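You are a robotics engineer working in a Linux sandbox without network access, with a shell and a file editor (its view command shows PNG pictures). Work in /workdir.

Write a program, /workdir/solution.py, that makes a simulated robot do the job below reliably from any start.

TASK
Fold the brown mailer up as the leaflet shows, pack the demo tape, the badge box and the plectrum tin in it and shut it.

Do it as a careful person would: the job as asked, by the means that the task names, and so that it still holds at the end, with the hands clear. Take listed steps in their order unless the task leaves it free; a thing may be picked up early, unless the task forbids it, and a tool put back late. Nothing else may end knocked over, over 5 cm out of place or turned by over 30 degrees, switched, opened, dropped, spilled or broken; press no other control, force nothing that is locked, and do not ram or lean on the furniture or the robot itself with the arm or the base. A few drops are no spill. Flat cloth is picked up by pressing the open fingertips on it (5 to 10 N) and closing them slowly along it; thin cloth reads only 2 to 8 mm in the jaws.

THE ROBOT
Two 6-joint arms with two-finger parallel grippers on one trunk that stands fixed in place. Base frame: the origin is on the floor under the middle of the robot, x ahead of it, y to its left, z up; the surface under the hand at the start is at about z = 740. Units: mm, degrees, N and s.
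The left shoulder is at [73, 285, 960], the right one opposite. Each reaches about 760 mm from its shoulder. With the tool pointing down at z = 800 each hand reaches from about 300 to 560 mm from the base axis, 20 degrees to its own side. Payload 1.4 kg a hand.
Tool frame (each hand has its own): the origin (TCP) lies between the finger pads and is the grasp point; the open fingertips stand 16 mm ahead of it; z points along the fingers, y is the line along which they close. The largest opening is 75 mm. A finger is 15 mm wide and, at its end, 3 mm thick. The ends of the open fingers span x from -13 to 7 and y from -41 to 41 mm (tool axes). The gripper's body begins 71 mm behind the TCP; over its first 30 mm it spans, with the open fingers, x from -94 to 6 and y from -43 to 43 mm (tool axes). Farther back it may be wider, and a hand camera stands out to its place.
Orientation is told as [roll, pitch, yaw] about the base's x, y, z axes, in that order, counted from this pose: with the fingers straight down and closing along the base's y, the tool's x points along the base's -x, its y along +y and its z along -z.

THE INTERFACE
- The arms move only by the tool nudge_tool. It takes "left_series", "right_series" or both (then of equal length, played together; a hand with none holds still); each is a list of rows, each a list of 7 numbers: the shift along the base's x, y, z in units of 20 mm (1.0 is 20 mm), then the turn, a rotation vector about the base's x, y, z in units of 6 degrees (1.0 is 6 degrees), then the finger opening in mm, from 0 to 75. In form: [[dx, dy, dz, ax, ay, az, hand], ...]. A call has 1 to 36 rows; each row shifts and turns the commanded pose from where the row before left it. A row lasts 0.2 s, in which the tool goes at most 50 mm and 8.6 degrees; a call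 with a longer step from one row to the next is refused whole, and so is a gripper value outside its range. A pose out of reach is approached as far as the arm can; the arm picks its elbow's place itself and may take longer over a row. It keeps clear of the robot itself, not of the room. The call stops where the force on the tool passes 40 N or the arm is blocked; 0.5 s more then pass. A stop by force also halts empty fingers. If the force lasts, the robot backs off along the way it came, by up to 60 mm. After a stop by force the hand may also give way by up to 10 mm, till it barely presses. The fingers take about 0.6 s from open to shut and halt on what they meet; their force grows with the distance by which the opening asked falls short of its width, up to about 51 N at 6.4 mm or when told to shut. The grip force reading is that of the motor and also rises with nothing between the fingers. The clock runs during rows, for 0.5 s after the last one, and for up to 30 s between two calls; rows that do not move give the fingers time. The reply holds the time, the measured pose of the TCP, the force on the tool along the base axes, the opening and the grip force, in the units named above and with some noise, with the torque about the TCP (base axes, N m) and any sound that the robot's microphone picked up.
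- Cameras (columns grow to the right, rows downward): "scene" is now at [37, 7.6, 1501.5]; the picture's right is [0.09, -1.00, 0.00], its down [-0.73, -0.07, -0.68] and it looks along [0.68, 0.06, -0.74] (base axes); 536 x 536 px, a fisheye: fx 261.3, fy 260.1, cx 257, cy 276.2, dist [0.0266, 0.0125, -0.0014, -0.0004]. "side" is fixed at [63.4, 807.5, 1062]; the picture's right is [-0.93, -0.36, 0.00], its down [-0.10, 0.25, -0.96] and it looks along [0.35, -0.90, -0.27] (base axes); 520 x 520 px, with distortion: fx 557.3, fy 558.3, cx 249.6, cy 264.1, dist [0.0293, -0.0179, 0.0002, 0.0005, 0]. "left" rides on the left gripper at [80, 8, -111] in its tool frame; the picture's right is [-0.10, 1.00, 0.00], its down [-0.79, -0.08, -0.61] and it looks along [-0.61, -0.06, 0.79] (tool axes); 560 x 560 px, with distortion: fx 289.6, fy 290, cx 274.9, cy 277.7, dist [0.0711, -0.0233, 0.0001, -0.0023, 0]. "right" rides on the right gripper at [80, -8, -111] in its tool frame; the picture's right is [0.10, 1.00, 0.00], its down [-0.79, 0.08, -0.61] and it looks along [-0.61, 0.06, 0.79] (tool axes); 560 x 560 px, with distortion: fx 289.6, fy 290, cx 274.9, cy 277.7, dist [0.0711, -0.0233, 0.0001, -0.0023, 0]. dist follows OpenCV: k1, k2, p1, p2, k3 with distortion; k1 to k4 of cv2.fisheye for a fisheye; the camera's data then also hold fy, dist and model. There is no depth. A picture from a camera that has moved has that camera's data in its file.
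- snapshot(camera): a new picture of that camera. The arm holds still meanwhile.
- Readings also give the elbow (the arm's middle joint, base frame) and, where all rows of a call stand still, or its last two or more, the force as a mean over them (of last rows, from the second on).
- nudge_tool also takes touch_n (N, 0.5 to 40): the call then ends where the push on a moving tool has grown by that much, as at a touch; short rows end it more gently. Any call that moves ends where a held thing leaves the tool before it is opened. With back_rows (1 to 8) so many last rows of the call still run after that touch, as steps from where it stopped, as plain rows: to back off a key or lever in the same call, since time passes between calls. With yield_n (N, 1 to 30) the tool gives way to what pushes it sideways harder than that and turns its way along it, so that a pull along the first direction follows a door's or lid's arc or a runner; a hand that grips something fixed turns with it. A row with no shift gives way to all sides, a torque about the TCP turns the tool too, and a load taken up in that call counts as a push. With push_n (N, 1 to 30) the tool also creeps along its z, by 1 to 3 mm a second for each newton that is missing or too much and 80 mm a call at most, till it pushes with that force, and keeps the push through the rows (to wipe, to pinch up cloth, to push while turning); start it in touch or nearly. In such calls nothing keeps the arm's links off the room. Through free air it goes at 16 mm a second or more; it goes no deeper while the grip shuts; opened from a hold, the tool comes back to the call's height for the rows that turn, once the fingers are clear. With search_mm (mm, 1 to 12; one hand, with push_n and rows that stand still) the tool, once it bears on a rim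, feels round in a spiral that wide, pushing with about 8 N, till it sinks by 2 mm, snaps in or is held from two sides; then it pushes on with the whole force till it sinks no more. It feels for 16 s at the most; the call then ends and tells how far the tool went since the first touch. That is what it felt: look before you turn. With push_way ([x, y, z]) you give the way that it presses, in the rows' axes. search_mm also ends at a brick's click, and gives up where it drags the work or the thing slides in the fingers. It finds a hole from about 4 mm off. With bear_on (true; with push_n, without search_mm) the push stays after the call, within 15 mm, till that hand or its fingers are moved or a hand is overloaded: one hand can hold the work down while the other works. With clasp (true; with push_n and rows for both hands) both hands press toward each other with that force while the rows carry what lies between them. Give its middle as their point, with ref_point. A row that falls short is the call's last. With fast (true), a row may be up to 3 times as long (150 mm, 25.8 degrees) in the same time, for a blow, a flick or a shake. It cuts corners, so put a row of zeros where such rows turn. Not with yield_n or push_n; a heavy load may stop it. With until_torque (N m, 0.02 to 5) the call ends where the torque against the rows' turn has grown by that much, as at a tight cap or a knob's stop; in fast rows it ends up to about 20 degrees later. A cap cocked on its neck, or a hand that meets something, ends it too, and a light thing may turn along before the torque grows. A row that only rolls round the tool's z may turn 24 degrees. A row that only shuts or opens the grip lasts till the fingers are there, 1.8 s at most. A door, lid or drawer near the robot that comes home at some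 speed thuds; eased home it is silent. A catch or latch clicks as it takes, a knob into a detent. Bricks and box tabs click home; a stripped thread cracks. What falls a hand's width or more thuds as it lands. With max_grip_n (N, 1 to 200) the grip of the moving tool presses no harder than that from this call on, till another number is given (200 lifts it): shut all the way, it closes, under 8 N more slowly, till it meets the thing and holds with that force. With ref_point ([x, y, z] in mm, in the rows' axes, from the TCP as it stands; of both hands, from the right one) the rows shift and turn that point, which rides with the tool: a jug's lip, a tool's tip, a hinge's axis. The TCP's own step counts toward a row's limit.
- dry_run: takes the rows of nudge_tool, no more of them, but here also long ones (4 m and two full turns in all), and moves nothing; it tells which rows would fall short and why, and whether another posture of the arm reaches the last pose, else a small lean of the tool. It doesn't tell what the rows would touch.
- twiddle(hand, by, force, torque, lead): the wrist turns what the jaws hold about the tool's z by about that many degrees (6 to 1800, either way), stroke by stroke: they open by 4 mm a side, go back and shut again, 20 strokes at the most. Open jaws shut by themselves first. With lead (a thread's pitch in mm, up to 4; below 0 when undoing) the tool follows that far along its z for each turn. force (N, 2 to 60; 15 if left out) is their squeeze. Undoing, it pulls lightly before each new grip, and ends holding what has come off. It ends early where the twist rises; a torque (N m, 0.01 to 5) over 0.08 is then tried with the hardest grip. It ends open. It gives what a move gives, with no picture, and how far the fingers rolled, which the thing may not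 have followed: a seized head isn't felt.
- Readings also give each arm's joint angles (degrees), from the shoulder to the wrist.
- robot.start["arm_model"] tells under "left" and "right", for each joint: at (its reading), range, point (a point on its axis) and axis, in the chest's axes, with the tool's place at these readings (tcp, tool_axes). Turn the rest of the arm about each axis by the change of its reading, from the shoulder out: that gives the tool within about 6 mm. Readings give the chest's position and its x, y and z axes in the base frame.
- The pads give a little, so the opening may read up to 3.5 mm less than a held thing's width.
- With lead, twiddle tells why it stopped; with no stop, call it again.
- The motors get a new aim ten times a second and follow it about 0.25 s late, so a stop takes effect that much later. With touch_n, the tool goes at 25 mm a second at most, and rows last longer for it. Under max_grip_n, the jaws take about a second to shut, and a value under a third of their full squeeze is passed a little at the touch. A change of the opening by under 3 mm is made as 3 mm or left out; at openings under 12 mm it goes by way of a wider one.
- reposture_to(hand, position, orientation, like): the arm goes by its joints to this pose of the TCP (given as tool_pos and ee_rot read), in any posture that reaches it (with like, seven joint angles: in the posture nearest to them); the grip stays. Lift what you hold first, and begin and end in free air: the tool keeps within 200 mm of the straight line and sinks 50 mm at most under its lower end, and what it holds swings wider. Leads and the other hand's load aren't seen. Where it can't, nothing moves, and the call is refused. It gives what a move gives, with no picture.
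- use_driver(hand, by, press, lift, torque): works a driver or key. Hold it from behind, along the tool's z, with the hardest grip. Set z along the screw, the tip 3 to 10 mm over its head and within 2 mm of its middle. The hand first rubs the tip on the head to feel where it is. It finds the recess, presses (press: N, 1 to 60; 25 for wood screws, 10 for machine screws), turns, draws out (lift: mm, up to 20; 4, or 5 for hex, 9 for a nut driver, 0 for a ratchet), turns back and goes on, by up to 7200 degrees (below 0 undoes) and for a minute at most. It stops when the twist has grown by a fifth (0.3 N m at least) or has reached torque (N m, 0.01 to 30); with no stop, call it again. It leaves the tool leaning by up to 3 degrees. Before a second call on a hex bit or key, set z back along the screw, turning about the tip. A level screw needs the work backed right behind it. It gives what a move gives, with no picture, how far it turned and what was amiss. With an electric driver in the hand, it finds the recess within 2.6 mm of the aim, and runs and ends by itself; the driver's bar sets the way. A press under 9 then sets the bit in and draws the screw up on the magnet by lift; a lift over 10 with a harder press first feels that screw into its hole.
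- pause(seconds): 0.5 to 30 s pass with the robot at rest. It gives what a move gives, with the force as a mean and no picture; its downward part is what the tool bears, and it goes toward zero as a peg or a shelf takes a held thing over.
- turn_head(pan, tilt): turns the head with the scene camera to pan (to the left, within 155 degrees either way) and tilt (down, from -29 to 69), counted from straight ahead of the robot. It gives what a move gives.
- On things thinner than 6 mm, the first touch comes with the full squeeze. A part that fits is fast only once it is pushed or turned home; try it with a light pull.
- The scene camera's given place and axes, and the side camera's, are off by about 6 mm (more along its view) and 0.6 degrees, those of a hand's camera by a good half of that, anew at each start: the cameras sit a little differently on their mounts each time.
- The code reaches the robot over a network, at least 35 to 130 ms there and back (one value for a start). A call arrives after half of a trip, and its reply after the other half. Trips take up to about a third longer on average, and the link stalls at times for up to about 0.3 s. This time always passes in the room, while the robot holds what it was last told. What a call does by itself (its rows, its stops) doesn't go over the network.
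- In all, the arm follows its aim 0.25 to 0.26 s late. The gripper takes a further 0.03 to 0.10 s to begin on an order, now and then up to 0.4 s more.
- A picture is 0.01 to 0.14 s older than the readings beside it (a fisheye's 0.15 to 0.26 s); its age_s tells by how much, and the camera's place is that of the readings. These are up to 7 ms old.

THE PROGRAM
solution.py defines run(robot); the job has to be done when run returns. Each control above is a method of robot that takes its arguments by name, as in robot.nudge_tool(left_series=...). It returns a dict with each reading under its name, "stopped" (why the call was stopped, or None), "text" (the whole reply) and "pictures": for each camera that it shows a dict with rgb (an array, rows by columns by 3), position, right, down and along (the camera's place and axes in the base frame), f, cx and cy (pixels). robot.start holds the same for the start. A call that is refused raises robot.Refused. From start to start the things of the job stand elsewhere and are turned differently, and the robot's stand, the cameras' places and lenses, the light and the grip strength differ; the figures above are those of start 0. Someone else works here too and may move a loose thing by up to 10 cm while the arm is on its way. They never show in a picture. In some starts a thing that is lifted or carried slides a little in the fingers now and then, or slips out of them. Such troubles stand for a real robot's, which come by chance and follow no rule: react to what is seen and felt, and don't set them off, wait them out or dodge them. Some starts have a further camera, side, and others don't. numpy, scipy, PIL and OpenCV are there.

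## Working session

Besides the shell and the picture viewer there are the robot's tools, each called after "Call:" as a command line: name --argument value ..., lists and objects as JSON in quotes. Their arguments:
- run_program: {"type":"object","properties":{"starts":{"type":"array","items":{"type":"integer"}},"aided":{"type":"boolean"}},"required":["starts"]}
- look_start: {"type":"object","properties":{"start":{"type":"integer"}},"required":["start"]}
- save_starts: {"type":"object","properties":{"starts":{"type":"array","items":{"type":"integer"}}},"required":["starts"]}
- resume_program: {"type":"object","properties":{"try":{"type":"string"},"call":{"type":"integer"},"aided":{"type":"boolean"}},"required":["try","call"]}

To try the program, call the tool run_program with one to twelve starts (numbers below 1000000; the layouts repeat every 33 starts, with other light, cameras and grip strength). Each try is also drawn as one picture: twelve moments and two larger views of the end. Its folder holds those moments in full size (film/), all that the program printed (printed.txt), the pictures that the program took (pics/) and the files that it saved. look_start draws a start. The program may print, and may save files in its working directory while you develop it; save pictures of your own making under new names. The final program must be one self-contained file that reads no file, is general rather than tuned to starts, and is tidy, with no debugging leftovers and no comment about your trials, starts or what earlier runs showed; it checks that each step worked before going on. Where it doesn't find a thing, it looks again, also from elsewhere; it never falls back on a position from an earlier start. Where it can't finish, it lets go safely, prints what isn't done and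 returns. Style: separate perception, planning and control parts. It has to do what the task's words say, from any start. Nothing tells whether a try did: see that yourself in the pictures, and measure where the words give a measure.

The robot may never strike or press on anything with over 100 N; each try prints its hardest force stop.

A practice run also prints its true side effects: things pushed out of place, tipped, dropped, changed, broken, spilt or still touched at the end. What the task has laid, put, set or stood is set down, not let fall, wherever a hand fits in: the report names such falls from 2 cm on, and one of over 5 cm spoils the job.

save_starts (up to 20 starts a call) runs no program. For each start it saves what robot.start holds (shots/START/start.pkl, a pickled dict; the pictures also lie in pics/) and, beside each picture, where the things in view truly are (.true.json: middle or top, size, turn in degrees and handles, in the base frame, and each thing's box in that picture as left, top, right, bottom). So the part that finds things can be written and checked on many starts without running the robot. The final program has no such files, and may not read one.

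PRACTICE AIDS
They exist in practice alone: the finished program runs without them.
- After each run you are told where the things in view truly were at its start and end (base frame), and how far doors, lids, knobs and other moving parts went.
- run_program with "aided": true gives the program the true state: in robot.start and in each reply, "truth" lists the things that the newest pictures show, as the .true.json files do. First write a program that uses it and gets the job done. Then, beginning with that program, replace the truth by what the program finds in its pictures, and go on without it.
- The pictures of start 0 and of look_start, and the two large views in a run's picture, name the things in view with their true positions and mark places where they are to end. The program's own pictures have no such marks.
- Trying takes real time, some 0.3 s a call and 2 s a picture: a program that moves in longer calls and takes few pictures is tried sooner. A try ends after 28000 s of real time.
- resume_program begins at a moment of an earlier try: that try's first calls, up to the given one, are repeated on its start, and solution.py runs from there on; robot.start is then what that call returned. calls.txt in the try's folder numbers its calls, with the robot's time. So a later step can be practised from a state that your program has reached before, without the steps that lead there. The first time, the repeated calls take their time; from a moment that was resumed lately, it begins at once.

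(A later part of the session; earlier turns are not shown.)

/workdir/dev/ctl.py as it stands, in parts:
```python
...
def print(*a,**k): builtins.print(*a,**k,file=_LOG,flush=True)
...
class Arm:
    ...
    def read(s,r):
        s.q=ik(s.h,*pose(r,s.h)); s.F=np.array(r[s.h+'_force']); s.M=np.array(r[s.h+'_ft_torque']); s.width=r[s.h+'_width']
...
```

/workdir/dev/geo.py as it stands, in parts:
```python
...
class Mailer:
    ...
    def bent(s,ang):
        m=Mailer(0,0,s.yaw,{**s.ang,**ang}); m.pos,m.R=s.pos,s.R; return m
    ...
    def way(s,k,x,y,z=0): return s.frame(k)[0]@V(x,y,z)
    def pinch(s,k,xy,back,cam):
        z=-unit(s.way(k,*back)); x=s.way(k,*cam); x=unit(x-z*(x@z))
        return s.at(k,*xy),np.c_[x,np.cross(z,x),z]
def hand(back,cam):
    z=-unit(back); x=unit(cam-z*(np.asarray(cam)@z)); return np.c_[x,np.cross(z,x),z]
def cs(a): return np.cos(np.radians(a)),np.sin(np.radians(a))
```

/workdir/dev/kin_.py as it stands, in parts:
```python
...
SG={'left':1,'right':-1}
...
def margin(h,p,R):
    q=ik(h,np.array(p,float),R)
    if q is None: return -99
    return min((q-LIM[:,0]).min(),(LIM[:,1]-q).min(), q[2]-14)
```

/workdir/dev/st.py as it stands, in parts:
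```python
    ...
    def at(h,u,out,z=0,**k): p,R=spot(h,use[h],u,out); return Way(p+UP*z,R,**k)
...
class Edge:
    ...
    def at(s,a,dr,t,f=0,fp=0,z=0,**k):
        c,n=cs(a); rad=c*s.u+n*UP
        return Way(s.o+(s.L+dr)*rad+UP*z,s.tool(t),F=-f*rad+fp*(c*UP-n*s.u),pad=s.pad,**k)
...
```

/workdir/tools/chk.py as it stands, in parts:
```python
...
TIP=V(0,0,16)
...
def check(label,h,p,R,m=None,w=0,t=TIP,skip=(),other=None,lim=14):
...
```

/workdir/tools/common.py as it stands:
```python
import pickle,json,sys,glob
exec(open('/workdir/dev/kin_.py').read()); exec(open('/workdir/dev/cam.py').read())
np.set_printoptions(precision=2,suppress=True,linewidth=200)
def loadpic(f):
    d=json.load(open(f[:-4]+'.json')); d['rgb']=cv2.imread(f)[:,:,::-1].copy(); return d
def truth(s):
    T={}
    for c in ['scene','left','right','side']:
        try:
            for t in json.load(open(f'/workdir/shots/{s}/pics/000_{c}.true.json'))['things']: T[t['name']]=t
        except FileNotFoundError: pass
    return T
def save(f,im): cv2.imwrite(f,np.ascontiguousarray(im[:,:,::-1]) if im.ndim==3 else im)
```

```bash
cd /workdir; cat > tmp/p5.py <<'E'
exec(open('/workdir/tools/chk.py').read())
base={'front':87,'back':89}
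for s in (1,-1): base.update({('fear',s):90,('bear',s):90,('outer',s):90,('top',s):90,('inner',s):90})
def wp(m,s,psi,cam): c,n=cs(psi); return m.pinch(('wing',s),(s*124,202),(s*n,c),(cam*s*c,-cam*n))
def mg(h,p,R,o=0): return margin(h,p-R@TIP-o*R[:,2],R)
for yaw in (-60,-40,-20,0,20):
  for X,Y in ((340,-40),(340,40),(400,-40),(400,40)):
    m0=Mailer(X,Y,yaw,base); o=''
    for s in (-1,1):
      res=[]
      for h in SG:
       for cam in (-1,1):
        for psi in (15,30,45):
          v=min(mg(h,*wp(m0.bent({'lid':-45}),s,psi,cam),k) for k in (0,50))
          if v<0: continue
          best=max((min([v]+[mg(h,*wp(m0.bent({'lid':-45+(le+45)*a/158,('wing',s):a}),s,psi,cam)) for a in (40,80,120,158)]),le) for le in (-65,-45,-25))
          res.append((round(best[0]),h[0],cam,psi,best[1]))
      o+=f' s{s} {sorted(res)[::-1][:2]}'
    f=[round(mg('left',*m0.bent({'lid':l,'flap':a}).pinch('flap',(0,275),(0,1),(-1,0)),k)) for l,a,k in ((-45,0,50),(-60,60,0),(-70,120,0))]
    print(yaw,X,Y,o,f)
E
python3 tmp/p5.py
```

```text
-60 340 -40  s-1 [(-99, 'l', 1, 45, -25), (-99, 'l', 1, 30, -25)] s1 [] [-99, -99, 35]
-60 340 40  s-1 [(-99, 'l', 1, 45, -25), (-99, 'l', -1, 45, -25)] s1 [] [-99, -4, 41]
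-60 400 -40  s-1 [(-99, 'l', 1, 45, -25)] s1 [] [-99, -99, 31]
-60 400 40  s-1 [(-99, 'l', -1, 45, -25)] s1 [] [-99, -99, 43]
-40 340 -40  s-1 [(-5, 'l', 1, 15, -45), (-24, 'l', 1, 30, -25)] s1 [] [-99, 1, 7]
-40 340 40  s-1 [(-7, 'l', 1, 15, -45), (-16, 'l', 1, 30, -25)] s1 [] [-99, 11, 29]
-40 400 -40  s-1 [(-20, 'l', 1, 15, -25), (-99, 'l', 1, 45, -25)] s1 [] [-99, -99, -99]
-40 400 40  s-1 [(-27, 'l', 1, 30, -25), (-99, 'l', 1, 45, -25)] s1 [] [-99, -99, 28]
-20 340 -40  s-1 [(-1, 'l', 1, 15, -65), (-5, 'l', 1, 30, -65)] s1 [] [-2, 15, -16]
-20 340 40  s-1 [(2, 'l', 1, 15, -65), (-9, 'l', 1, 30, -65)] s1 [] [-12, 19, 8]
-20 400 -40  s-1 [(0, 'l', 1, 15, -65), (-18, 'l', 1, 30, -45)] s1 [] [-99, 2, -99]
-20 400 40  s-1 [(-9, 'l', 1, 15, -65), (-13, 'l', 1, 30, -45)] s1 [] [-99, 10, 2]
0 340 -40  s-1 [(1, 'l', -1, 15, -25), (-2, 'l', -1, 45, -65)] s1 [] [29, 22, -28]
0 340 40  s-1 [(-2, 'l', 1, 30, -65), (-7, 'l', 1, 15, -65)] s1 [] [14, 24, -6]
0 400 -40  s-1 [(-10, 'l', 1, 45, -65), (-18, 'l', 1, 30, -65)] s1 [] [24, 16, -99]
0 400 40  s-1 [(-2, 'l', 1, 30, -65), (-8, 'l', 1, 15, -65)] s1 [] [10, 19, -16]
20 340 -40  s-1 [(28, 'l', -1, 45, -65), (24, 'l', -1, 30, -45)] s1 [(33, 'l', -1, 15, -25), (3, 'l', -1, 30, -25)] [38, 26, -30]
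20 340 40  s-1 [(21, 'l', -1, 45, -65), (9, 'l', -1, 30, -25)] s1 [(20, 'l', -1, 15, -25)] [30, 27, -13]
20 400 -40  s-1 [(23, 'l', -1, 45, -65), (21, 'l', -1, 30, -45)] s1 [(25, 'l', -1, 15, -45)] [47, 22, -99]
20 400 40  s-1 [(11, 'l', -1, 45, -65), (4, 'l', -1, 30, -25)] s1 [(11, 'l', -1, 15, -25)] [35, 25, -24]
```

```bash
cd /workdir; cat > tmp/p5.py <<'E'
exec(open('/workdir/tools/chk.py').read())
base={'front':87,'back':89}
for s in (1,-1): base.update({('fear',s):90,('bear',s):90,('outer',s):90,('top',s):90,('inner',s):90})
def wp(m,s,psi,cam): c,n=cs(psi); return m.pinch(('wing',s),(s*124,202),(s*n,c),(cam*s*c,-cam*n))
def mg(h,p,R,o=0): return margin(h,p-R@TIP-o*R[:,2],R)
s=-1; res=[]
for h in SG:
 for yaw in (-120,-105,-90,-75,-60):
  for X,Y in ((340,0),(340,80),(385,0),(385,80),(340,-80),(385,-80)):
    m0=Mailer(X,Y,yaw,base)
    for cam in (-1,1):
      for psi in (15,30):
       for l0 in (-10,10):
          v=min(mg(h,*wp(m0.bent({'lid':l0}),s,psi,cam),k) for k in (0,50))
          if v<12: continue
          best=max((min([v]+[mg(h,*wp(m0.bent({'lid':l0+(le-l0)*a/158,('wing',s):a}),s,psi,cam)) for a in (40,80,120,158)]),le) for le in (-20,0,20))
          res.append((round(best[0]),h[0],yaw,X,Y,cam,psi,l0,best[1]))
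res.sort(reverse=True)
for r in res[:14]+[r for r in res if r[2]==-90 and r[4]==0][:6]: print(r)
m=Mailer(385,0,-90,base)
for psi in (15,30):
  for a in (0,90,130,158): check(f'{psi} {a}','left',*wp(m.bent({('wing',s):a}),s,psi,1),m.bent({('wing',s):a}),skip=(('wing',s),))
E
python3 tmp/p5.py
```

```text
(27, 'l', -105, 340, 80, 1, 15, 10, 20)
(24, 'l', -105, 385, 0, 1, 15, 10, 20)
(23, 'l', -105, 385, 80, 1, 15, 10, 20)
(21, 'l', -120, 340, 0, 1, 15, 10, 20)
(20, 'l', -90, 340, 80, 1, 15, 10, 0)
(20, 'l', -105, 340, 0, 1, 15, 10, 20)
(17, 'l', -90, 385, 80, 1, 15, 10, 20)
(17, 'l', -105, 385, -80, 1, 15, 10, 20)
(17, 'l', -120, 340, -80, 1, 30, 10, 20)
(17, 'l', -120, 340, -80, 1, 15, 10, 20)
(16, 'l', -105, 385, 0, 1, 30, 10, 20)
(16, 'l', -105, 340, 80, 1, 30, 10, 20)
(15, 'l', -105, 385, 80, 1, 30, 10, 20)
(15, 'l', -120, 340, 0, 1, 30, 10, 20)
(10, 'l', -90, 340, 0, 1, 15, 10, 0)
(7, 'l', -90, 385, 0, 1, 15, 10, 0)
(1, 'l', -90, 340, 0, 1, 30, 10, 0)
(-5, 'l', -90, 385, 0, 1, 30, 10, 0)
(-34, 'l', -90, 385, 0, -1, 30, 10, 0)
(-35, 'l', -90, 340, 0, -1, 30, -10, 0)
      15 0 l mg  24 q[ 24.  34.  77.  64.  76. -65.]  fing-flap:-1 body-flap:-1
     15 90 l mg  34 q[33. 27. 87. 54. 98. 32.]  fing-flap:-1 body-flap:-0
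    15 130 l mg  20 q[ 36.  36.  73.  68. 104.  75.]  fing-lid:4 fing-flap:-1 body-flap:-1
    15 158 l mg   7 q[ 36.  45.  58.  81. 104. 104.]  fing-lid:-1 fing-flap:-1 body-flap:-1
      30 0 l mg  32 q[ 18.  29.  87.  56.  61. -70.]  fing-flap:7
     30 90 l mg  53 q[ 37.  16. 105.  35. 107.  34.]  fing-flap:0 body-flap:6
    30 130 l mg  24 q[ 42.  34.  78.  64. 119.  81.]  fing-lid:14 fing-flap:-1 body-flap:-1
    30 158 l mg  -5 q[ 41.  53.  45.  93. 117. 112.]  fing-lid:0 fing-flap:-1 body-flap:-1
```

```bash
cd /workdir; cat > tmp/p5.py <<'E'
exec(open('/workdir/tools/chk.py').read())
base={'front':87,'back':89}
for s in (1,-1): base.update({('fear',s):90,('bear',s):90,('outer',s):90,('top',s):90,('inner',s):90})
m0=Mailer(388,0,-90,base)
def tool(m,s,t,f): c,n=cs(f); return hand(m.way('base',s*cs(t)[1],-n*cs(t)[0],c*cs(t)[0]),m.way('base',0,-1))
for t,f in ((60,20),(60,40),(55,45),(65,50)):
    H=check(f'notch{t},{f}','right',m0.at('base',89,-30,69),tool(m0,1,t,f),m0.bent({'lid':25}),w=14,skip=(('top',1),('outer',1),('inner',1),('fear',1)))
s=-1
def R0_(lam,psi): c,n=cs(psi); m=m0.bent({'lid':lam}); return hand(m.way('lid',s*n,c),m.way('lid',s*c,-n))
check('raise0','left',m0.at('base',s*170,140,100),R0_(0,65),m0.bent({'lid':-45}))
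check('raise1','left',m0.at('base',s*98,140,100),R0_(0,65),m0.bent({'lid':-45}))
check('raise2','left',m0.bent({'lid':25}).at('lid',s*98,200,-5),R0_(10,65),m0.bent({'lid':25}),other=H)
for lam in (-10,5,15):
  m=m0.bent({'lid':lam})
  for x,n,w,a in ((125,-10,62,0),(95,50,62,70),(40,17,18,160)):
    check(f'{lam} {a}','left',m.at('lid',s*x,186,n-w/2),R0_(lam,65),m.bent({('wing',s):a}),w=w,other=H,skip=(('wing',s),'lid'))
for cam in (1,-1):
  for lean in (0,20):
    c,n=cs(lean); print(cam,lean,[round(margin('left',(lambda p,R:p-R@TIP-k*R[:,2])(*P),P[1])) for l,a,k in ((5,0,50),(5,0,0),(0,45,0),(-15,80,0),(-30,105,0),(-40,120,0)) for P in [m0.bent({'lid':l,'flap':a}).pinch('flap',(-20,272),(-n,c),(cam,0))]],
     [round(margin('left',m0.at('base',-20,y,z)-R@TIP,R)) for y,z,t in ((45,230,0),(45,200,0),(-8,137,5),(-17,95,20),(-30,75,20)) for R in [hand(m0.way('base',-n,-cs(t)[1]*c,cs(t)[0]*c),m0.way('base',cam,0))]])
E
python3 tmp/p5.py
```

```text
notch60,20 r mg  32 q[  9.  31. 135. -18.  34.  32.]  fing-wing+:-1 body-wing+:1
notch60,40 r mg  29 q[  8.  34. 146. -49.  36.  47.]  body-wing+:14
notch55,45 r mg  24 q[ 10.  32. 151. -56.  42.  50.] 
notch65,50 r mg  22 q[  7.  42. 146. -66.  30.  56.] 
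    raise0 l mg  23 q[ -2.  55.  66.  64.  25. -95.] 
    raise1 l mg  24 q[  7.  51.  76.  40.  26. -74.]  fing-wing-:2
    raise2 l mg  26 q[  9.  20. 119.  14.  28. -70.]  fing-wing-:-1
     -10 0 l mg  23 q[  4.  51.  71.  62.  25. -82.] 
    -10 70 l mg  23 q[  8.  35.  96.  42.  25. -70.] 
   -10 160 l mg  24 q[ 15.  36.  95.  27.  26. -54.]  fing-flap:-0 body-flap:-0
       5 0 l mg  24 q[  4.  36.  94.  38.  26. -81.] 
      5 70 l mg  25 q[  9.  24. 116.  18.  27. -69.] 
     5 160 l mg  29 q[ 17.  26. 114.   5.  31. -55.]  fing-flap:-0 body-flap:-0
      15 0 l mg  24 q[  4.  28. 108.  22.  26. -81.] 
     15 70 l mg  27 q[ 10.  19. 127.   2.  29. -69.] 
    15 160 l mg  32 q[ 19.  22. 125. -10.  34. -57.]  fing-flap:-0 body-flap:-0
1 0 [-10, -5, -7, 3, 13, 18] [-6, -4, -10, -14, -15]
1 20 [3, 1, 4, 13, 19, 16] [1, 1, -3, -4, -5]
-1 0 [-99, -99, 54, 40, 37, 37] [-99, -99, 22, 48, 53]
-1 20 [5, 17, 60, 44, 35, 23] [6, 15, 43, 59, 55]
```

```bash
cd /workdir; ls; ls dev tools; cat dev/geo.py; cat dev/ctl.py
```

```text
__pycache__
dev
last.sh
mk.sh
pics
runs
shots
show.sh
solution.py
start0
tmp
tools
dev:
base.py
cam.py
ctl.py
e1.py
e2.py
e3.py
e4.py
e5.py
e6.py
e7.py
e8.py
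e9.py
flat.py
geo.py
kin.py
kin_.py
st.py

tools:
chk.py
common.py
kin0.py
mont.py
ortho.py
summ.py
def V(*a): return np.array(a,float)
def unit(v): return np.asarray(v,float)/np.linalg.norm(v)
def turn(axis,a): return Rot.from_rotvec(np.radians(a)*unit(axis)).as_matrix()
TABLE=740.; CARD=2.7; UP=V(0,0,1)
def both(half): return half+[(-x,y) for x,y in half[::-1]]
PANELS={'base':(None,None,0,both([(90.5,-56.5),(90.5,56.5)])),
 'front':('base',(0,-1),56.5,both([(3.6,-120.7),(6.7,-122.8),(9.5,-129.5),(86.3,-129.5),(86.3,-56.5)])),
 'back':('base',(0,1),56.5,both([(86.3,56.5),(86.3,129.5)])),
 'lid':('back',(0,1),129.5,both([(80,129.5),(80,239)])),
 'flap':('lid',(0,1),239,both([(75,239),(75,282.5),(70,297),(60,303),(52,304.2)]))}
for s in (1,-1):
    for name,parent,d,poly in (
        ('fear','front',87.5,[(87.5,-128),(114.3,-125.8),(139.5,-112),(139.5,-64.3),(135.8,-60.3),(87.5,-60.3)]),
        ('bear','back',87.5,[(87.5,128),(114.3,125.8),(139.5,112),(139.5,64.3),(135.8,60.3),(87.5,60.3)]),
        ('outer','base',90.5,[(90.5,-58),(164,-58),(164,58),(90.5,58)]),
        ('top',('outer',s),164,[(164,-55),(170.5,-55),(170.5,55),(164,55)]),
        ('inner',('top',s),170.5,[(170.5,-54),(242.5,-51),(242.5,-41),(244.5,-38.5),(244.5,-21),(242.5,-19),(242.5,19),(244.5,21),(244.5,38.5),(242.5,41),(242.5,51),(170.5,54)]),
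        ('wing','lid',80,[(80,133.8),(90,135.5),(100,139),(111,146),(122.5,155.8),(133.8,168.8),(142.6,180.5),(142.6,212),(80,232.5)])):
        PANELS[name,s]=(parent,(s,0),d,[(s*x,y) for x,y in poly])
class Mailer:
    def __init__(s,x,y,yaw,ang=None):
        s.pos=V(x,y,TABLE+CARD/2); s.yaw=yaw; s.R=Rz(yaw); s.ang={k:0. for k in PANELS}; s.ang.update(ang or {})
    def bent(s,ang):
        m=Mailer(0,0,s.yaw,{**s.ang,**ang}); m.pos,m.R=s.pos,s.R; return m
    def tipped(s,k,a,lift=0):
        _,u,d,_=PANELS[k]; m=s.bent({}); o=s.at('base',*(d*V(*u))); T=turn(np.cross(UP,s.way('base',*u)),a)
        m.R=T@s.R; m.pos=o+T@(s.pos-o)+UP*lift; return m
    def frame(s,k='base'):
        parent,u,d,_=PANELS[k]
        if parent is None: return s.R,s.pos
        R,p=s.frame(parent); u=V(*u,0); T=turn(np.cross(u,UP),s.ang[k])
        return R@T,p+R@(d*u-T@(d*u))
    def at(s,k,x,y,z=0):
        R,p=s.frame(k); return p+R@V(x,y,z)
    def way(s,k,x,y,z=0): return s.frame(k)[0]@V(x,y,z)
    def pinch(s,k,xy,back,cam):
        z=-unit(s.way(k,*back)); x=s.way(k,*cam); x=unit(x-z*(x@z))
        return s.at(k,*xy),np.c_[x,np.cross(z,x),z]
def hand(back,cam):
    z=-unit(back); x=unit(cam-z*(np.asarray(cam)@z)); return np.c_[x,np.cross(z,x),z]
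def cs(a): return np.cos(np.radians(a)),np.sin(np.radians(a))
import pickle,builtins,time,re
_LOG=open('log.txt','w')
def print(*a,**k): builtins.print(*a,**k,file=_LOG,flush=True)
np.set_printoptions(precision=1,suppress=True,linewidth=200)
def pose(r,h):
    return np.array(r[h+'_tool_pos']), Rot.from_euler('xyz',r[h+'_ee_rot'],degrees=True).as_matrix()@R0
def grav(h,q):
    p,R,P=fk(h,q,True); s=SG[h]; W=P[3]
    coms=[(P[0]+P[1])/2,(P[1]+P[2])/2,(P[2]+P[3])/2,W+R@[0,0,70]]; ms=[1.4,1.0,0.5,1.0]
    n=Rz(-s*q[0])@[0,1,0]; a5=Rz(-s*q[0])@Ry(q[1]+q[2]+q[3])@[-s,0,0]
    t=[0]
    for j in range(3): t.append(sum(np.cross(coms[k]-P[j],[0,0,-9.81*ms[k]])@n for k in range(j,4))/1000)
    t.append(np.cross(coms[3]-W,[0,0,-9.81])@a5/1000); t.append(0)
    return np.array(t)
def jac(h,q,t=(0,0,0)):
    p,R,P=fk(h,q,True); s=SG[h]; p=p+R@np.array(t,float)
    n=Rz(-s*q[0])@[0,1,0]; a5=Rz(-s*q[0])@Ry(q[1]+q[2]+q[3])@[-s,0,0]
    ax=np.array([[0,0,-s],n,n,n,a5,R@Rx(-90*s)@[0,1,0]]); at=np.array([[60,300*s,960],P[0],P[1],P[2],P[3],P[3]])
    return np.r_[np.cross(ax,p-at).T/1000,ax.T]
FRIC=V(.26,.7,.45,.35,.45,.4)
KP=V(85,85,85,11,11,11)
TIP=V(0,0,16); ZERO=np.zeros(3)
OTHER={'left':'right','right':'left'}; HAND={1:'left',-1:'right'}
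CAL31={'left':(V(0.01,1.30,-1.25,1.34,1.20,-0.57),V(0,-0.07,0.21,0.13,-0.12,0)),'right':(V(0,0.88,-0.28,1.43,1.26,1.60),V(0,0.01,0.01,0.63,0.03,0))}
class Halt(Exception): pass
class Way:
    def __init__(s,p,R,w=None,F=ZERO,M=ZERO,step=30,n=None,pad=0,free=False,at=None):
        if at is not None: M=M+np.cross(at-p,F)/1000
        s.p,s.R,s.w,s.load,s.step,s.n,s.pad,s.free=np.array(p,float),R,w,np.r_[F,M],step,n,pad,free
class Arm:
    def __init__(s,h,r):
        s.h=h; s.off,s.sag=CAL31[h]; s.dp=V(5,0,0); s.read(r); s.w=r[h+'_width']; s.reset(r)
    def reset(s,r):
        s.cmd=pose(r,s.h); s.goal=s.q.copy(); s.load=np.zeros(6); s.dir=np.zeros(6); s.tip=TIP
    def read(s,r):
        s.q=ik(s.h,*pose(r,s.h)); s.F=np.array(r[s.h+'_force']); s.M=np.array(r[s.h+'_ft_torque']); s.width=r[s.h+'_width']
    def true(s,q=None,t=TIP):
        q=s.q if q is None else q
        p,R=fk(s.h,q+s.off+s.sag*grav(s.h,q)); return p+s.dp+R@t,R
    def solve(s,p,R,t=TIP):
        q=ik(s.h,p-s.dp-R@t,R); return q-s.off-s.sag*grav(s.h,q-s.off)
    def plan(s,ways):
        out=[]
        for wp in ways:
            w0=s.w; w1=w0 if wp.w is None else wp.w; tip=lambda u: TIP+[0,wp.pad*(w0+(w1-w0)*u)/2,0]
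            qa=s.goal; p0,Ra=s.true(qa,tip(0)); rv=Rot.from_matrix(wp.R@Ra.T).as_rotvec()
            qb=s.solve(wp.p,wp.R,tip(1))
            n=wp.n or int(max(np.linalg.norm(wp.p-p0)/(45 if wp.free else wp.step),np.degrees(np.linalg.norm(rv))/7.5))+1
            for k in range(1,n+1):
                u=k/n
                q=qa+(qb-qa)*u if wp.free else s.solve(p0+(wp.p-p0)*u,Rot.from_rotvec(rv*u).as_matrix()@Ra,tip(u))
                s.dir=np.clip(s.dir+(q-s.goal)/.15,-1,1); s.goal=q
                out.append((q+FRIC*s.dir+np.degrees(jac(s.h,q,tip(u)).T@(s.load+(wp.load-s.load)*u)/KP),w0+(w1-w0)*u if wp.pad else w1))
            s.load,s.w,s.tip=wp.load,w1,tip(1)
        return out
    def poses(s,qs):
        out=[]; p0,Ra=s.cmd
        for p,R,w in qs:
            rv=Rot.from_matrix(R@Ra.T).as_rotvec(); n=int(max(np.linalg.norm(p-p0)/49.5,np.degrees(np.linalg.norm(rv))/8.55))+1
            out+=[(p0+(p-p0)*k/n,Rot.from_rotvec(rv*k/n).as_matrix()@Ra,w) for k in range(1,n+1)]; p0,Ra=p,R
        return out
    def rows(s,ps):
        out=[]
        for p,R,w in ps:
            out.append([float(x) for x in (*((p-s.cmd[0])/20),*(np.degrees(Rot.from_matrix(R@s.cmd[1].T).as_rotvec())/6),w)]); s.cmd=(p,R)
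        return out
NAMES={'front':'front wall','back':'back wall','lid':'lid','flap':'tuck flap'}
for s_,n_ in ((1,'right'),(-1,'left')):
    for k_,v_ in dict(fear='front ear',bear='back ear',outer='outer wall',top='wall top',inner='inner wall',wing='lid wing').items(): NAMES[k_,s_]=n_+' '+v_
def short(k): return k if isinstance(k,str) else k[0]+'+-'[k[1]<0]
class Bot:
    def __init__(s,robot):
        s.robot=robot; s.r=robot.start; s.n=0; s.T={}; s.arm={h:Arm(h,s.r) for h in SG}; s.note(s.r); s.t0=time.time(); s.states={}; s.mem={}
        if s.r['clock']>0:
            import glob
            for f in sorted(glob.glob('/workdir/runs/*/state.pkl'))[::-1]:
                st=pickle.load(open(f,'rb')); key=(s.r['clock'],tuple(s.r['left_tool_pos']),tuple(s.r['right_tool_pos']))
                k=sorted([k for k in st if abs(k[0]-key[0])<1.5 and np.allclose(k[1:],key[1:],atol=.8)],key=lambda k:abs(k[0]-key[0]))
                if k:
                    d=pickle.loads(st[k[0]]); s.n=d['n']; s.T=d['T']; s.mem=d.get('mem',{})
                    for h in SG: s.arm[h].__dict__.update(d[h])
                    print('resumed',f,s.n); break
    def keep(s):
        s.states[(s.r['clock'],tuple(s.r['left_tool_pos']),tuple(s.r['right_tool_pos']))]=pickle.dumps(dict(n=s.n,T=s.T,mem=s.mem,**{h:s.arm[h].__dict__ for h in SG}))
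        pickle.dump(s.states,open('state.pkl','wb'))
    def note(s,r):
        for t in r.get('truth',[]): s.T[t['name'].replace('brown mailer ','')]=t
    def truth(s):
        t=s.T['brown mailer']
        return Mailer(*t['centre'][:2],t['yaw'],{k:s.T[n]['now'] for k,n in NAMES.items() if n in s.T})
    def tr(s):
        m=s.truth(); t=s.T['brown mailer']; seen={t['name'].replace('brown mailer ','') for t in s.r.get('truth',[])}
        a={short(k)+'?'*(NAMES[k] not in seen):round(v) for k,v in m.ang.items() if abs(v)>=.5}; old=getattr(s,'_a',{}); s._a=a
        return '[%d %d %d%s] '%(*m.pos[:2],m.yaw,' T%d'%t['tilt'] if t['tilt'] else '')+' '.join(f'{k}={v}' for k,v in a.items() if old.get(k)!=v)
    def do(s,h,ways,hold=0,**kw): return s.go(hold,kw,**{h:ways})
    def go(s,hold=0,kw={},**ways):
        todo={h:[(*fk(h,q),w) for q,w in s.arm[h].plan(ws)] for h,ws in ways.items()}; rows=ways; bad=[]; extra=hold
        for h in todo:
            for p,R,w in todo[h]:
                c=p+R@V(88,0,-122)
                if c[0]<185 and c[2]<872 and abs(c[1])<420: bad=['CAM',c]
        while todo:
            todo={h:s.arm[h].poses(ps) for h,ps in todo.items()}; n=max(map(len,todo.values()))+extra; extra=0
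            todo={h:ps+ps[-1:]*(n-len(ps)) for h,ps in todo.items()}; before={h:(*a.cmd,a.w) for h,a in s.arm.items()}
            s.r=s.robot.nudge_tool(**{h+'_series':s.arm[h].rows(ps[:36]) for h,ps in todo.items()},**kw); s.n+=1; stop=s.r['stopped']
            bad+=[l[-110:] for l in s.r['text'].split('\n') if 'reach' in l or 'ound' in l or 'heard' in l or 'click' in l]
            if 'out of reach' in s.r['text'] or stop and 'held thing' not in stop: break
            k=36
            if stop:
                k=min(int(re.search(r'row (\d+)',stop).group(1)),n); bad.append(f'left@{k}')
                todo={h:todo[h][k:] or todo[h][-1:] if h in todo else [before[h]] for h in SG}
                for h,a in s.arm.items(): a.cmd=pose(s.r,h)
                if len(bad)>12: break
            else: todo={h:ps[k:] for h,ps in todo.items() if ps[k:]}
        s.note(s.r)
        for h,a in s.arm.items(): a.read(s.r)
        m=s.truth(); I=lambda v:'('+','.join('%.0f'%x for x in v)+')'
        out=[]
        for h in rows:
            a=s.arm[h]; p,R=a.true(t=a.tip); pg,Rg=a.true(a.goal,a.tip); loc=lambda v:v@Rz(m.yaw)
            out.append(f'{h[0]}{I(loc(p-m.pos))} F{I(loc(a.F))} e{I(loc(p-pg))} r{I(loc(np.degrees(Rot.from_matrix(R@Rg.T).as_rotvec())))} w{a.width:.1f}')
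        print(s.n,*out,s.tr(),(s.r['stopped'] or '')[:200],bad or '')
        if s.r['stopped'] or 'out of reach' in s.r['text']:
            for h in SG: s.arm[h].reset(s.r)
        s.keep()
        if (s.r['stopped'] and 'held thing' not in s.r['stopped']) or 'out of reach' in s.r['text']: raise Halt
        return s.r
    def snap(s,cam):
        r=s.robot.snapshot(camera=cam); s.n+=1; s.note(r); return r
    def rest(s,t):
        s.r=s.robot.pause(seconds=t); s.n+=1; s.note(s.r); print(s.n,'rest',t,s.tr()); s.keep()
    def done(s):
        s._a={}; print('END',s.tr(),'real %.0f sim %.0f'%(time.time()-s.t0,s.r['clock']))
def aim(h,p,tilt=0,roll=0):
    a=np.degrees(np.arctan2(p[1]-300*SG[h],p[0]-60))
    return (np.array(p,float),Rz(a)@Ry(-tilt)@R0@Rz(roll))
def park(h,w=None): return Way(*aim(h,[300,SG[h]*360,950]),w=w,free=True)
```

```bash
cd /workdir; cat dev/st.py; cat dev/e8.py; cat mk.sh show.sh last.sh
```

```text
def fit(h,p,R): return margin(h,p-R@TIP,R)
def rise(b,h,z=900,w=None):
    p,R=b.arm[h].true(b.arm[h].goal)
    return [Way(p,R,n=2)]*bool(b.arm[h].load.any())+[Way(V(p[0],p[1],max(p[2],z)),R,w=w)]
def item_truth(b,name):
    t=b.T[name]; return V(*t['centre'][:2],TABLE),t['yaw'],t['size']
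def carry(b,h,name,to,to_yaw):
    p,yaw,size=item_truth(b,name); z=max(size[2]-25,4); best=(-1e9,)
    for k in (0,180) if size[0]>70 else (0,90,180,270):
        for lean in range(-40,41,10):
            for flip in (0,180):
                G=Rz(k)@Ry(lean)@R0; Ra,Rb=Rz(yaw)@G,Rz(to_yaw+flip)@G
                s=min(min(fit(h,q+UP*u,R) for q,R in ((p,Ra),(to,Rb)) for u in (z,z+90)),20)-abs(lean)/10-3*(k%180>0)
                if s>best[0]: best=(s,Ra,Rb)
    s,Ra,Rb=best; print('carry',name,s); p=p+UP*z; to=to+UP*z
    b.do(h,[Way(p+UP*90,Ra,75,free=True),Way(p+UP*20,Ra),Way(p,Ra,step=8)],2)
    b.do(h,[Way(p,Ra,0,n=1)],max_grip_n=20)
    b.do(h,[Way(p+UP*90,Ra),Way(to+UP*90,Rb,free=True),Way(to+UP*15,Rb),Way(to,Rb,step=5)],2)
    b.do(h,[Way(to,Rb,75,n=3),Way(to+UP*90,Rb),park(h)],max_grip_n=200)
def press(b,h,p,R,force=22,w=0):
    b.do(h,[Way(p+UP*100,R,w,free=True),Way(p+UP*10,R),Way(p,R,step=4),Way(p,R,F=-force*UP,n=3)],1)
def wrap(a): return (a+180)%360-180
POCKETS=[((0,-125),(0,-1),(-1,1))]+[((s*x,y),(s*u,v),k) for s in (1,-1) for (x,y),(u,v),k in (((145,-63),(.7,-.7),0),((145,63),(.7,.7),0),((103,134),(.97,.25),0),((81,240),(.8,.6),0))]
def shove(b,m,x,y,yaw):
    def between(u): return Mailer(m.pos[0]+(x-m.pos[0])*u,m.pos[1]+(y-m.pos[1])*u,m.yaw+wrap(yaw-m.yaw)*u)
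    def spot(h,k,u,out=0):
        p=between(u).at('base',*(V(*k[0])+out*V(*k[1])),-CARD/2); r=np.hypot(p[0]-60,p[1]-300*SG[h])
        return aim(h,p,np.interp(r,(420,600),(8,35)))
    def rate(a,c,end):
        d=unit(V(*a[0])-V(*c[0]))
        if min(d@a[1],-d@c[1])<.7: return -1e9
        out=20
        for u in (0,end/2,end):
            (p,R),(q,S)=spot('left',a,u),spot('right',c,u)
            out=min(out,fit('left',p+UP*70,R),fit('right',q+UP*70,S),(min(p[0],q[0])-250)/2,(p[1]-q[1]-150)/4)
        return out+20*end if out>8 else out-100
    a,c,end=max(((a,c,e) for a in POCKETS for c in POCKETS if a!=c for e in (1,.7,.4)),key=lambda k:rate(*k))
    print('shove',a[0],c[0],end,rate(a,c,end))
    use={'left':a,'right':c}; n=int(end*max(abs(wrap(yaw-m.yaw))/5,np.hypot(x-m.pos[0],y-m.pos[1])/15))+2
    def at(h,u,out,z=0,**k): p,R=spot(h,use[h],u,out); return Way(p+UP*z,R,**k)
    b.go(1,**{h:[at(h,0,18,70,w=0,free=True),at(h,0,18,10),at(h,0,18,F=-3*UP,step=4)] for h in SG})
    b.go(1,**{h:[at(h,0,-8,F=-3*UP,step=8)] for h in SG})
    b.go(2,**{h:[at(h,end*k/n,-8,F=-3*UP,n=1) for k in range(1,n+1)] for h in SG})
    b.go(**{h:[at(h,end,8,n=2),at(h,end,10,100)] for h in SG})

class Edge:
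    """poses of the outer finger's pad at the free edge of a flat-lying flap"""
    def __init__(s,m,root,edge,along,cam):
        _,u,d,_=PANELS[root]; s.u=m.way('base',*u); s.L=edge-d; s.cam=cam
        s.o=m.at('base',*(V(*u)*d+along),-CARD/2); s.pad=np.sign(s.tool(0)[:,1]@s.u)
    def tool(s,t): c,n=cs(t); return hand(c*UP+n*s.u,s.cam)
    def at(s,a,dr,t,f=0,fp=0,z=0,**k):
        c,n=cs(a); rad=c*s.u+n*UP
        return Way(s.o+(s.L+dr)*rad+UP*z,s.tool(t),F=-f*rad+fp*(c*UP-n*s.u),pad=s.pad,**k)
def flick(b,h,e,push,load,top):
    b.do(h,[e.at(0,14,10,z=80,w=75,free=True)])
    for i in range(4):
        b.do(h,[e.at(0,14,10,z=14,step=20),e.at(0,12,10,z=-1.5,step=5),e.at(0,0,10,2,z=-1.5,step=6),e.at(0,0,10,push,z=-1,n=2)],1)
        b.do(h,[e.at(top*k/4,0,10,push,load*min(k/2.5,1),n=1) for k in (1,2,3,4)])
        a=b.arm[h]; r=np.linalg.norm(a.true(t=a.tip)[0]-e.o)
        if r>e.L-13:
            b.do(h,[e.at(top*.6,0,10,push*.7,load/2,n=1),e.at(top*.25,0,10,push/3,n=1),e.at(top*.25,16,10,n=2)]); return True
        b.do(h,[e.at(top,16,10,n=2)])
    return False
def front_wall(b,sg):
    m=b.truth(); hl,h=HAND[sg],HAND[-sg]; x=-sg*30
    c,n=cs(40)
    press(b,hl,m.at('base',-x,8,1.35),hand(m.way('base',-.25*sg*n,n,c),V(-1,0,0)))
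    m=b.truth(); e=Edge(m,'front',129.5,V(x,0),m.way('base',-sg,0))
    flick(b,h,e,7,4.5,33)
    def push(a,r,t,f=0,**k):
        mm=m.bent({'front':a}); return Way(mm.at('front',x,-56.5-r,-4),e.tool(t),F=f*mm.way('front',0,0,1),**k)
    b.do(h,[push(12,95,50,w=0,n=7),push(5,85,55),push(7,62,55,step=8)],1)
    b.do(h,[push(a,r,t,f,n=2) for a,r,t,f in ((20,58,55,1),(35,55,55,2.5),(50,55,50,3.5),(70,55,45,4),(90,55,40,4))],1)
    b.do(h,[push(a,55,38,4,n=2) for a in (110,130,145)],1)
    b.do(h,[push(162,55,38,4,n=3)],1)
    b.rest(3)
    b.do(h,[push(a,55,38,f,n=2) for a,f in ((140,2),(115,1),(90,0),(70,0))]+[push(70,100,38)],1)
    b.go(**{h:[park(h)],hl:rise(b,hl,820)+[park(hl)]}); b.snap('scene'); print(b.tr())
def grab(b,h,p,R,w=50,out=60,free=True):
    b.do(h,[Way(p-R[:,2]*out,R,w,free=free),Way(p,R,step=15)],1)
    b.do(h,[Way(p,R,0,n=1)])
    return b.arm[h].width>1.2
def let_go(b,h,out=60,w=50):
    p,R=b.arm[h].true(b.arm[h].goal)
    return [Way(p,R,n=2)]*bool(b.arm[h].load.any())+[Way(p,R,w,n=3),Way(p-out*R[:,2],R)]
def lid_pinch(m,sg): c,n=cs(35); return m.pinch('lid',(-sg*104,197),(-sg*n,c),(-sg,0))
def back_scoop(b,sg):
    m=b.truth(); h,hl=HAND[sg],HAND[-sg]
    anchor=lambda m,**k:Way(*m.pinch('front',(-sg*20,-104.5),(-.2*sg,-1),(-sg,0)),**k)
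    w=anchor(m); grab(b,hl,w.p,w.R)
    m=Mailer(410,-95*sg,(-22,202)[sg<0],m.ang)
    R=lid_pinch(m.bent({'back':45}),sg)[1]; pad=np.sign(-R[2,1])
    def under(y,z,**k): return Way(m.at('lid',-sg*100,y,z-CARD/2),R,pad=pad,**k)
    b.go(1,**{hl:[anchor(m,step=15),anchor(m.tipped(('outer',sg),12),F=UP,n=4)],h:[under(275,90,w=75,free=True)]})
    b.do(h,[under(262,22),under(255,13,step=8),under(205,13,step=15)],1)
    b.do(hl,[anchor(m,n=4),anchor(m,n=1)]+[anchor(m,w=50,n=3),Way(anchor(m).p+60*UP,anchor(m).R)])
    back_over(b,sg,m)
def back_over(b,sg,m):
    h,hl=HAND[sg],HAND[-sg]; c,n=cs(10)
    press(b,hl,m.at('base',0,-20,1.35),hand(m.way('base',-.2*sg,-n,c),m.way('base',-sg,0)))
    m=b.truth(); R=lid_pinch(m.bent({'back':45}),sg)[1]; pad=np.sign(-R[2,1])
    def bend(a,l,down=0,**k):
        mm=m.bent({'back':a,'lid':l}); top=mm.at('back',-sg*90,129.5)
        Mb=min(.004*a+.03,.22); Ml=np.clip(.004*l,-.2,.2)
        F=(Mb-Ml)/.073*mm.way('back',0,0,1) if a<=115 else -UP*(Mb-Ml)/.073/cs(180-a)[0]
        return Way(*lid_pinch(mm,sg),F=F-down*(UP if a>115 else mm.way('back',0,1)),M=Ml*m.way('base',1,0),at=top,**k)
    b.do(h,[Way(lid_pinch(m.bent({'back':a,'lid':a*.35}),sg)[0],R,pad=pad) for a in (10,22)]+[bend(35,12,pad=pad),bend(38,10,pad=pad,w=0,n=5)],2)
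    for a,l,d in ((55,-5,1),(75,-24,2),(95,-46,3),(110,-62,3),(122,-74,1)):
        b.do(h,[bend(a,l,d)],1)
    b.do(hl,rise(b,hl,850)+[park(hl)])
    for a,l,d in ((130,-90,0),(140,-76,4),(146,-70,8)):
        b.do(h,[bend(a,l,d)],1)
    b.rest(4)
    b.do(h,[Way(*lid_pinch(m.bent({'back':a,'lid':l}),sg),F=-2*UP) for a,l in ((130,-66),(110,-58),(85,-48))],1)
    b.do(h,let_go(b,h)); b.snap(h); b.snap('scene')
def move_box(b,x,y,yaw):
    for _ in range(4):
        m=b.truth(); dy=wrap(yaw-m.yaw)
        if abs(dy)<4 and np.hypot(x-m.pos[0],y-m.pos[1])<12: return
        def at(k,u):
            h,cam,lean=k; c,n=cs(lean)
            return Mailer(m.pos[0]+(x-m.pos[0])*u,m.pos[1]+(y-m.pos[1])*u,m.yaw+dy*u,{'front':m.ang['front']+(87-m.ang['front'])*min(2*u,1)}).pinch('front',(0,-104.5),(n,-c),(cam,0))
        def rate(k,end):
            p,R=at(k,0); q,S=at(k,end)
            out=min([fit(k[0],*at(k,end*u)) for u in (0,.5,1)]+[fit(k[0],p-60*R[:,2],R),fit(k[0],q-60*S[:,2],S)])
            return min(out,25)+30*end-abs(k[2])/10 if out>12 else out-100
        k,end=max((((h,cam,lean),end) for h in SG for cam in (1,-1) for lean in (-20,0,20) for end in (1,.75,.5,.3)),key=lambda k:rate(*k))
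        print('move',k,end,rate(k,end)); h=k[0]; grab(b,h,*at(k,0)); n=int(end*abs(dy)/10)+2
        b.do(h,[Way(*at(k,end*u/n),F=.5*UP,step=15) for u in range(1,n+1)],2)
        b.do(h,let_go(b,h)+[park(h)])
def hold_flap(b,s):
    m=b.truth(); press(b,HAND[s*-1],m.at('base',s*200,-20,1.35),hand(m.way('base',.2*s,-.1,1),V(-1,0,0)),18)
def ear(b,k,s,top=152,wait=3):
    m=b.truth(); h=HAND[-s]; sy,cam,lean,wall=((-1,-1,10,'front'),(1,1,22,'back'))[k=='bear']; c,n=cs(lean); a0=m.ang[k,s]
    def held(a,w=88 if k=='fear' else 90,r=105):
        return m.bent({(k,s):a,wall:w}).pinch((k,s),(s*120,sy*r),(s*n,sy*c),(s*cam,0))
    a1=max(a0,15); R=held(a1)[1]; p=held(a0,m.ang[wall],108)[0]+m.way('base',0,sy*3)
    b.do(h,[Way(p+UP*70,R,40,free=True),Way(p,R,step=15)],1)
    b.do(h,[Way(*held(a1),w=0,n=5)],2)
    if b.arm[h].width<1.2: raise Halt
    b.do(h,[Way(*held(u),n=1) for u in np.linspace(a1,top,21)[1:]],1)
    b.rest(wait)
    b.do(h,[Way(*held(u),n=1) for u in np.linspace(top,95,9)[1:]],1)
    p,R=held(95)
    b.do(h,[Way(p,R,30,n=3),Way(p+UP*70,R)]); b.snap(h); print(b.tr())
def ears(b):
    for s in (1,-1):
        hold_flap(b,-s)
        if b.truth().ang['fear',s]<60: ear(b,'fear',s,wait=8)
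        ear(b,'bear',s,wait=15 if s>0 else 3)
        b.go(**{HAND[-s]:[park(HAND[-s])],HAND[s]:rise(b,HAND[s],850)+[park(HAND[s])]})
    b.snap('scene')
def side_wall(b,s):
    m=b.truth(); h,hl=HAND[-s],HAND[s]; c,n=cs(20)
    if m.ang['inner',-s]>60: anchor=lambda m,**k:Way(m.at('base',-s*87.3,-5,42),hand(m.way('base',0,-n,c),m.way('base',0,-1)),**k)
    else: anchor=lambda m,**k:Way(*m.bent({('bear',-s):90}).pinch(('bear',-s),(-s*117,105),(-s*cs(28)[1],cs(28)[0]),(-s,0)),**k)
    w=anchor(m)
    if not grab(b,hl,w.p,w.R,40): raise Halt
    def tool(t,f=18): c,n=cs(f); return hand(m.way('base',s*cs(t)[1],-n*cs(t)[0],c*cs(t)[0]),m.way('base',0,-1))
    def under(x,z,**k): return Way(m.at('base',s*x,-5,z),tool(55),**k)
    m=m.bent({'back':90})
    b.go(1,**{hl:[anchor(m,F=-5*UP,n=5),anchor(m.tipped(('outer',-s),9),F=-2*UP,n=4,M=.1*m.way('base',0,-s))],h:[under(275,80,w=0,free=True)]})
    b.do(h,[under(262,22),under(255,14,step=8),under(217,14,step=15)],1)
    b.do(hl,[anchor(m,n=4),anchor(m.bent({'back':91}),F=-12*UP,n=5)])
    m=b.truth()
    shape=lambda a,f,g=None:m.bent({('outer',s):a,('top',s):min(f*.7,70),('inner',s):f-min(f*.7,70)})
    def push(a,f,t,force,y=-5,lean=18,**k):
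        mm=shape(a,f); return Way(mm.at(('inner',s),s*215.5,y,-CARD),tool(t,lean),F=force*mm.way(('inner',s),0,0,1),**k)
    pad=np.sign(tool(0)[:,1]@m.way('base',-s,0))
    b.do(h,[push(20,12,55,.5),push(42,15,50,1,5,25),push(66,16,38,1.2,15,35),push(85,22,25,1.2,22,45,w=56,pad=pad,n=6)],1)
    b.do(h,[push(*k,22,45,pad=pad) for k in ((89,48,16,1.5),(89,70,10,2.5))],1)
    def roll(beta,r,t=0,gap=0,force=3):
        cb,sb=cs(beta); x=84.5-r*cb-1.35*sb
        return Way(m.at('base',s*x,22,76-r*sb+1.35*cb),tool(t,45),92+gap-x,F=-force*cb*UP,pad=pad,n=3)
    b.do(h,[roll(3,42,6,4),roll(20,42,3,1),roll(40,44),roll(58,50)],1)
    def at(z,w,f=0,**k): return Way(m.at('base',s*(91.8-max(w,9)/2),22,z),tool(0,45),w,F=-f*UP,at=m.at('base',s*87,-40,75),**k)
    b.do(h,[at(24,26,1,n=3)])
    b.do(h,[at(34,0,0,n=3)],2)
    b.do(h,[at(28,0,0,n=2)],1,max_grip_n=6)
    b.do(h,[at(18,0,8,n=3)],1)
    b.do(h,[at(17,0,18,n=3)],1)
    b.do(h,[at(17,0,0,n=3),at(18,30,n=3),at(95,30)],max_grip_n=200); b.snap(h); print(b.tr())
    b.go(**{h:[park(h)],hl:let_go(b,hl,70,35)+[park(hl)]}); b.snap('scene'); print(b.tr())
def run(robot):
    b=Bot(robot)
    try: job(b)
    except Halt: b.snap('left'); b.snap('right'); b.snap('scene')
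    b.done()
def job(b):
    side_wall(b,-1)
    if b.truth().ang['outer',-1]>80: side_wall(b,1)
cd /workdir; cat dev/kin_.py dev/cam.py dev/geo.py dev/ctl.py "$@" > solution.py; python3 -m py_compile solution.py
cd /workdir; R=$(sh last.sh); cut -c1-260 $R/log.txt | tail -${3:-80}; python3 tools/mont.py tmp/m.png ${1:-4} ${2:-0.75} $(ls $R/pics/*png | grep -v 000_ | tail -${4:-16})
ls -d /workdir/runs/* | sort | tail -${1:-1} | head -1
```

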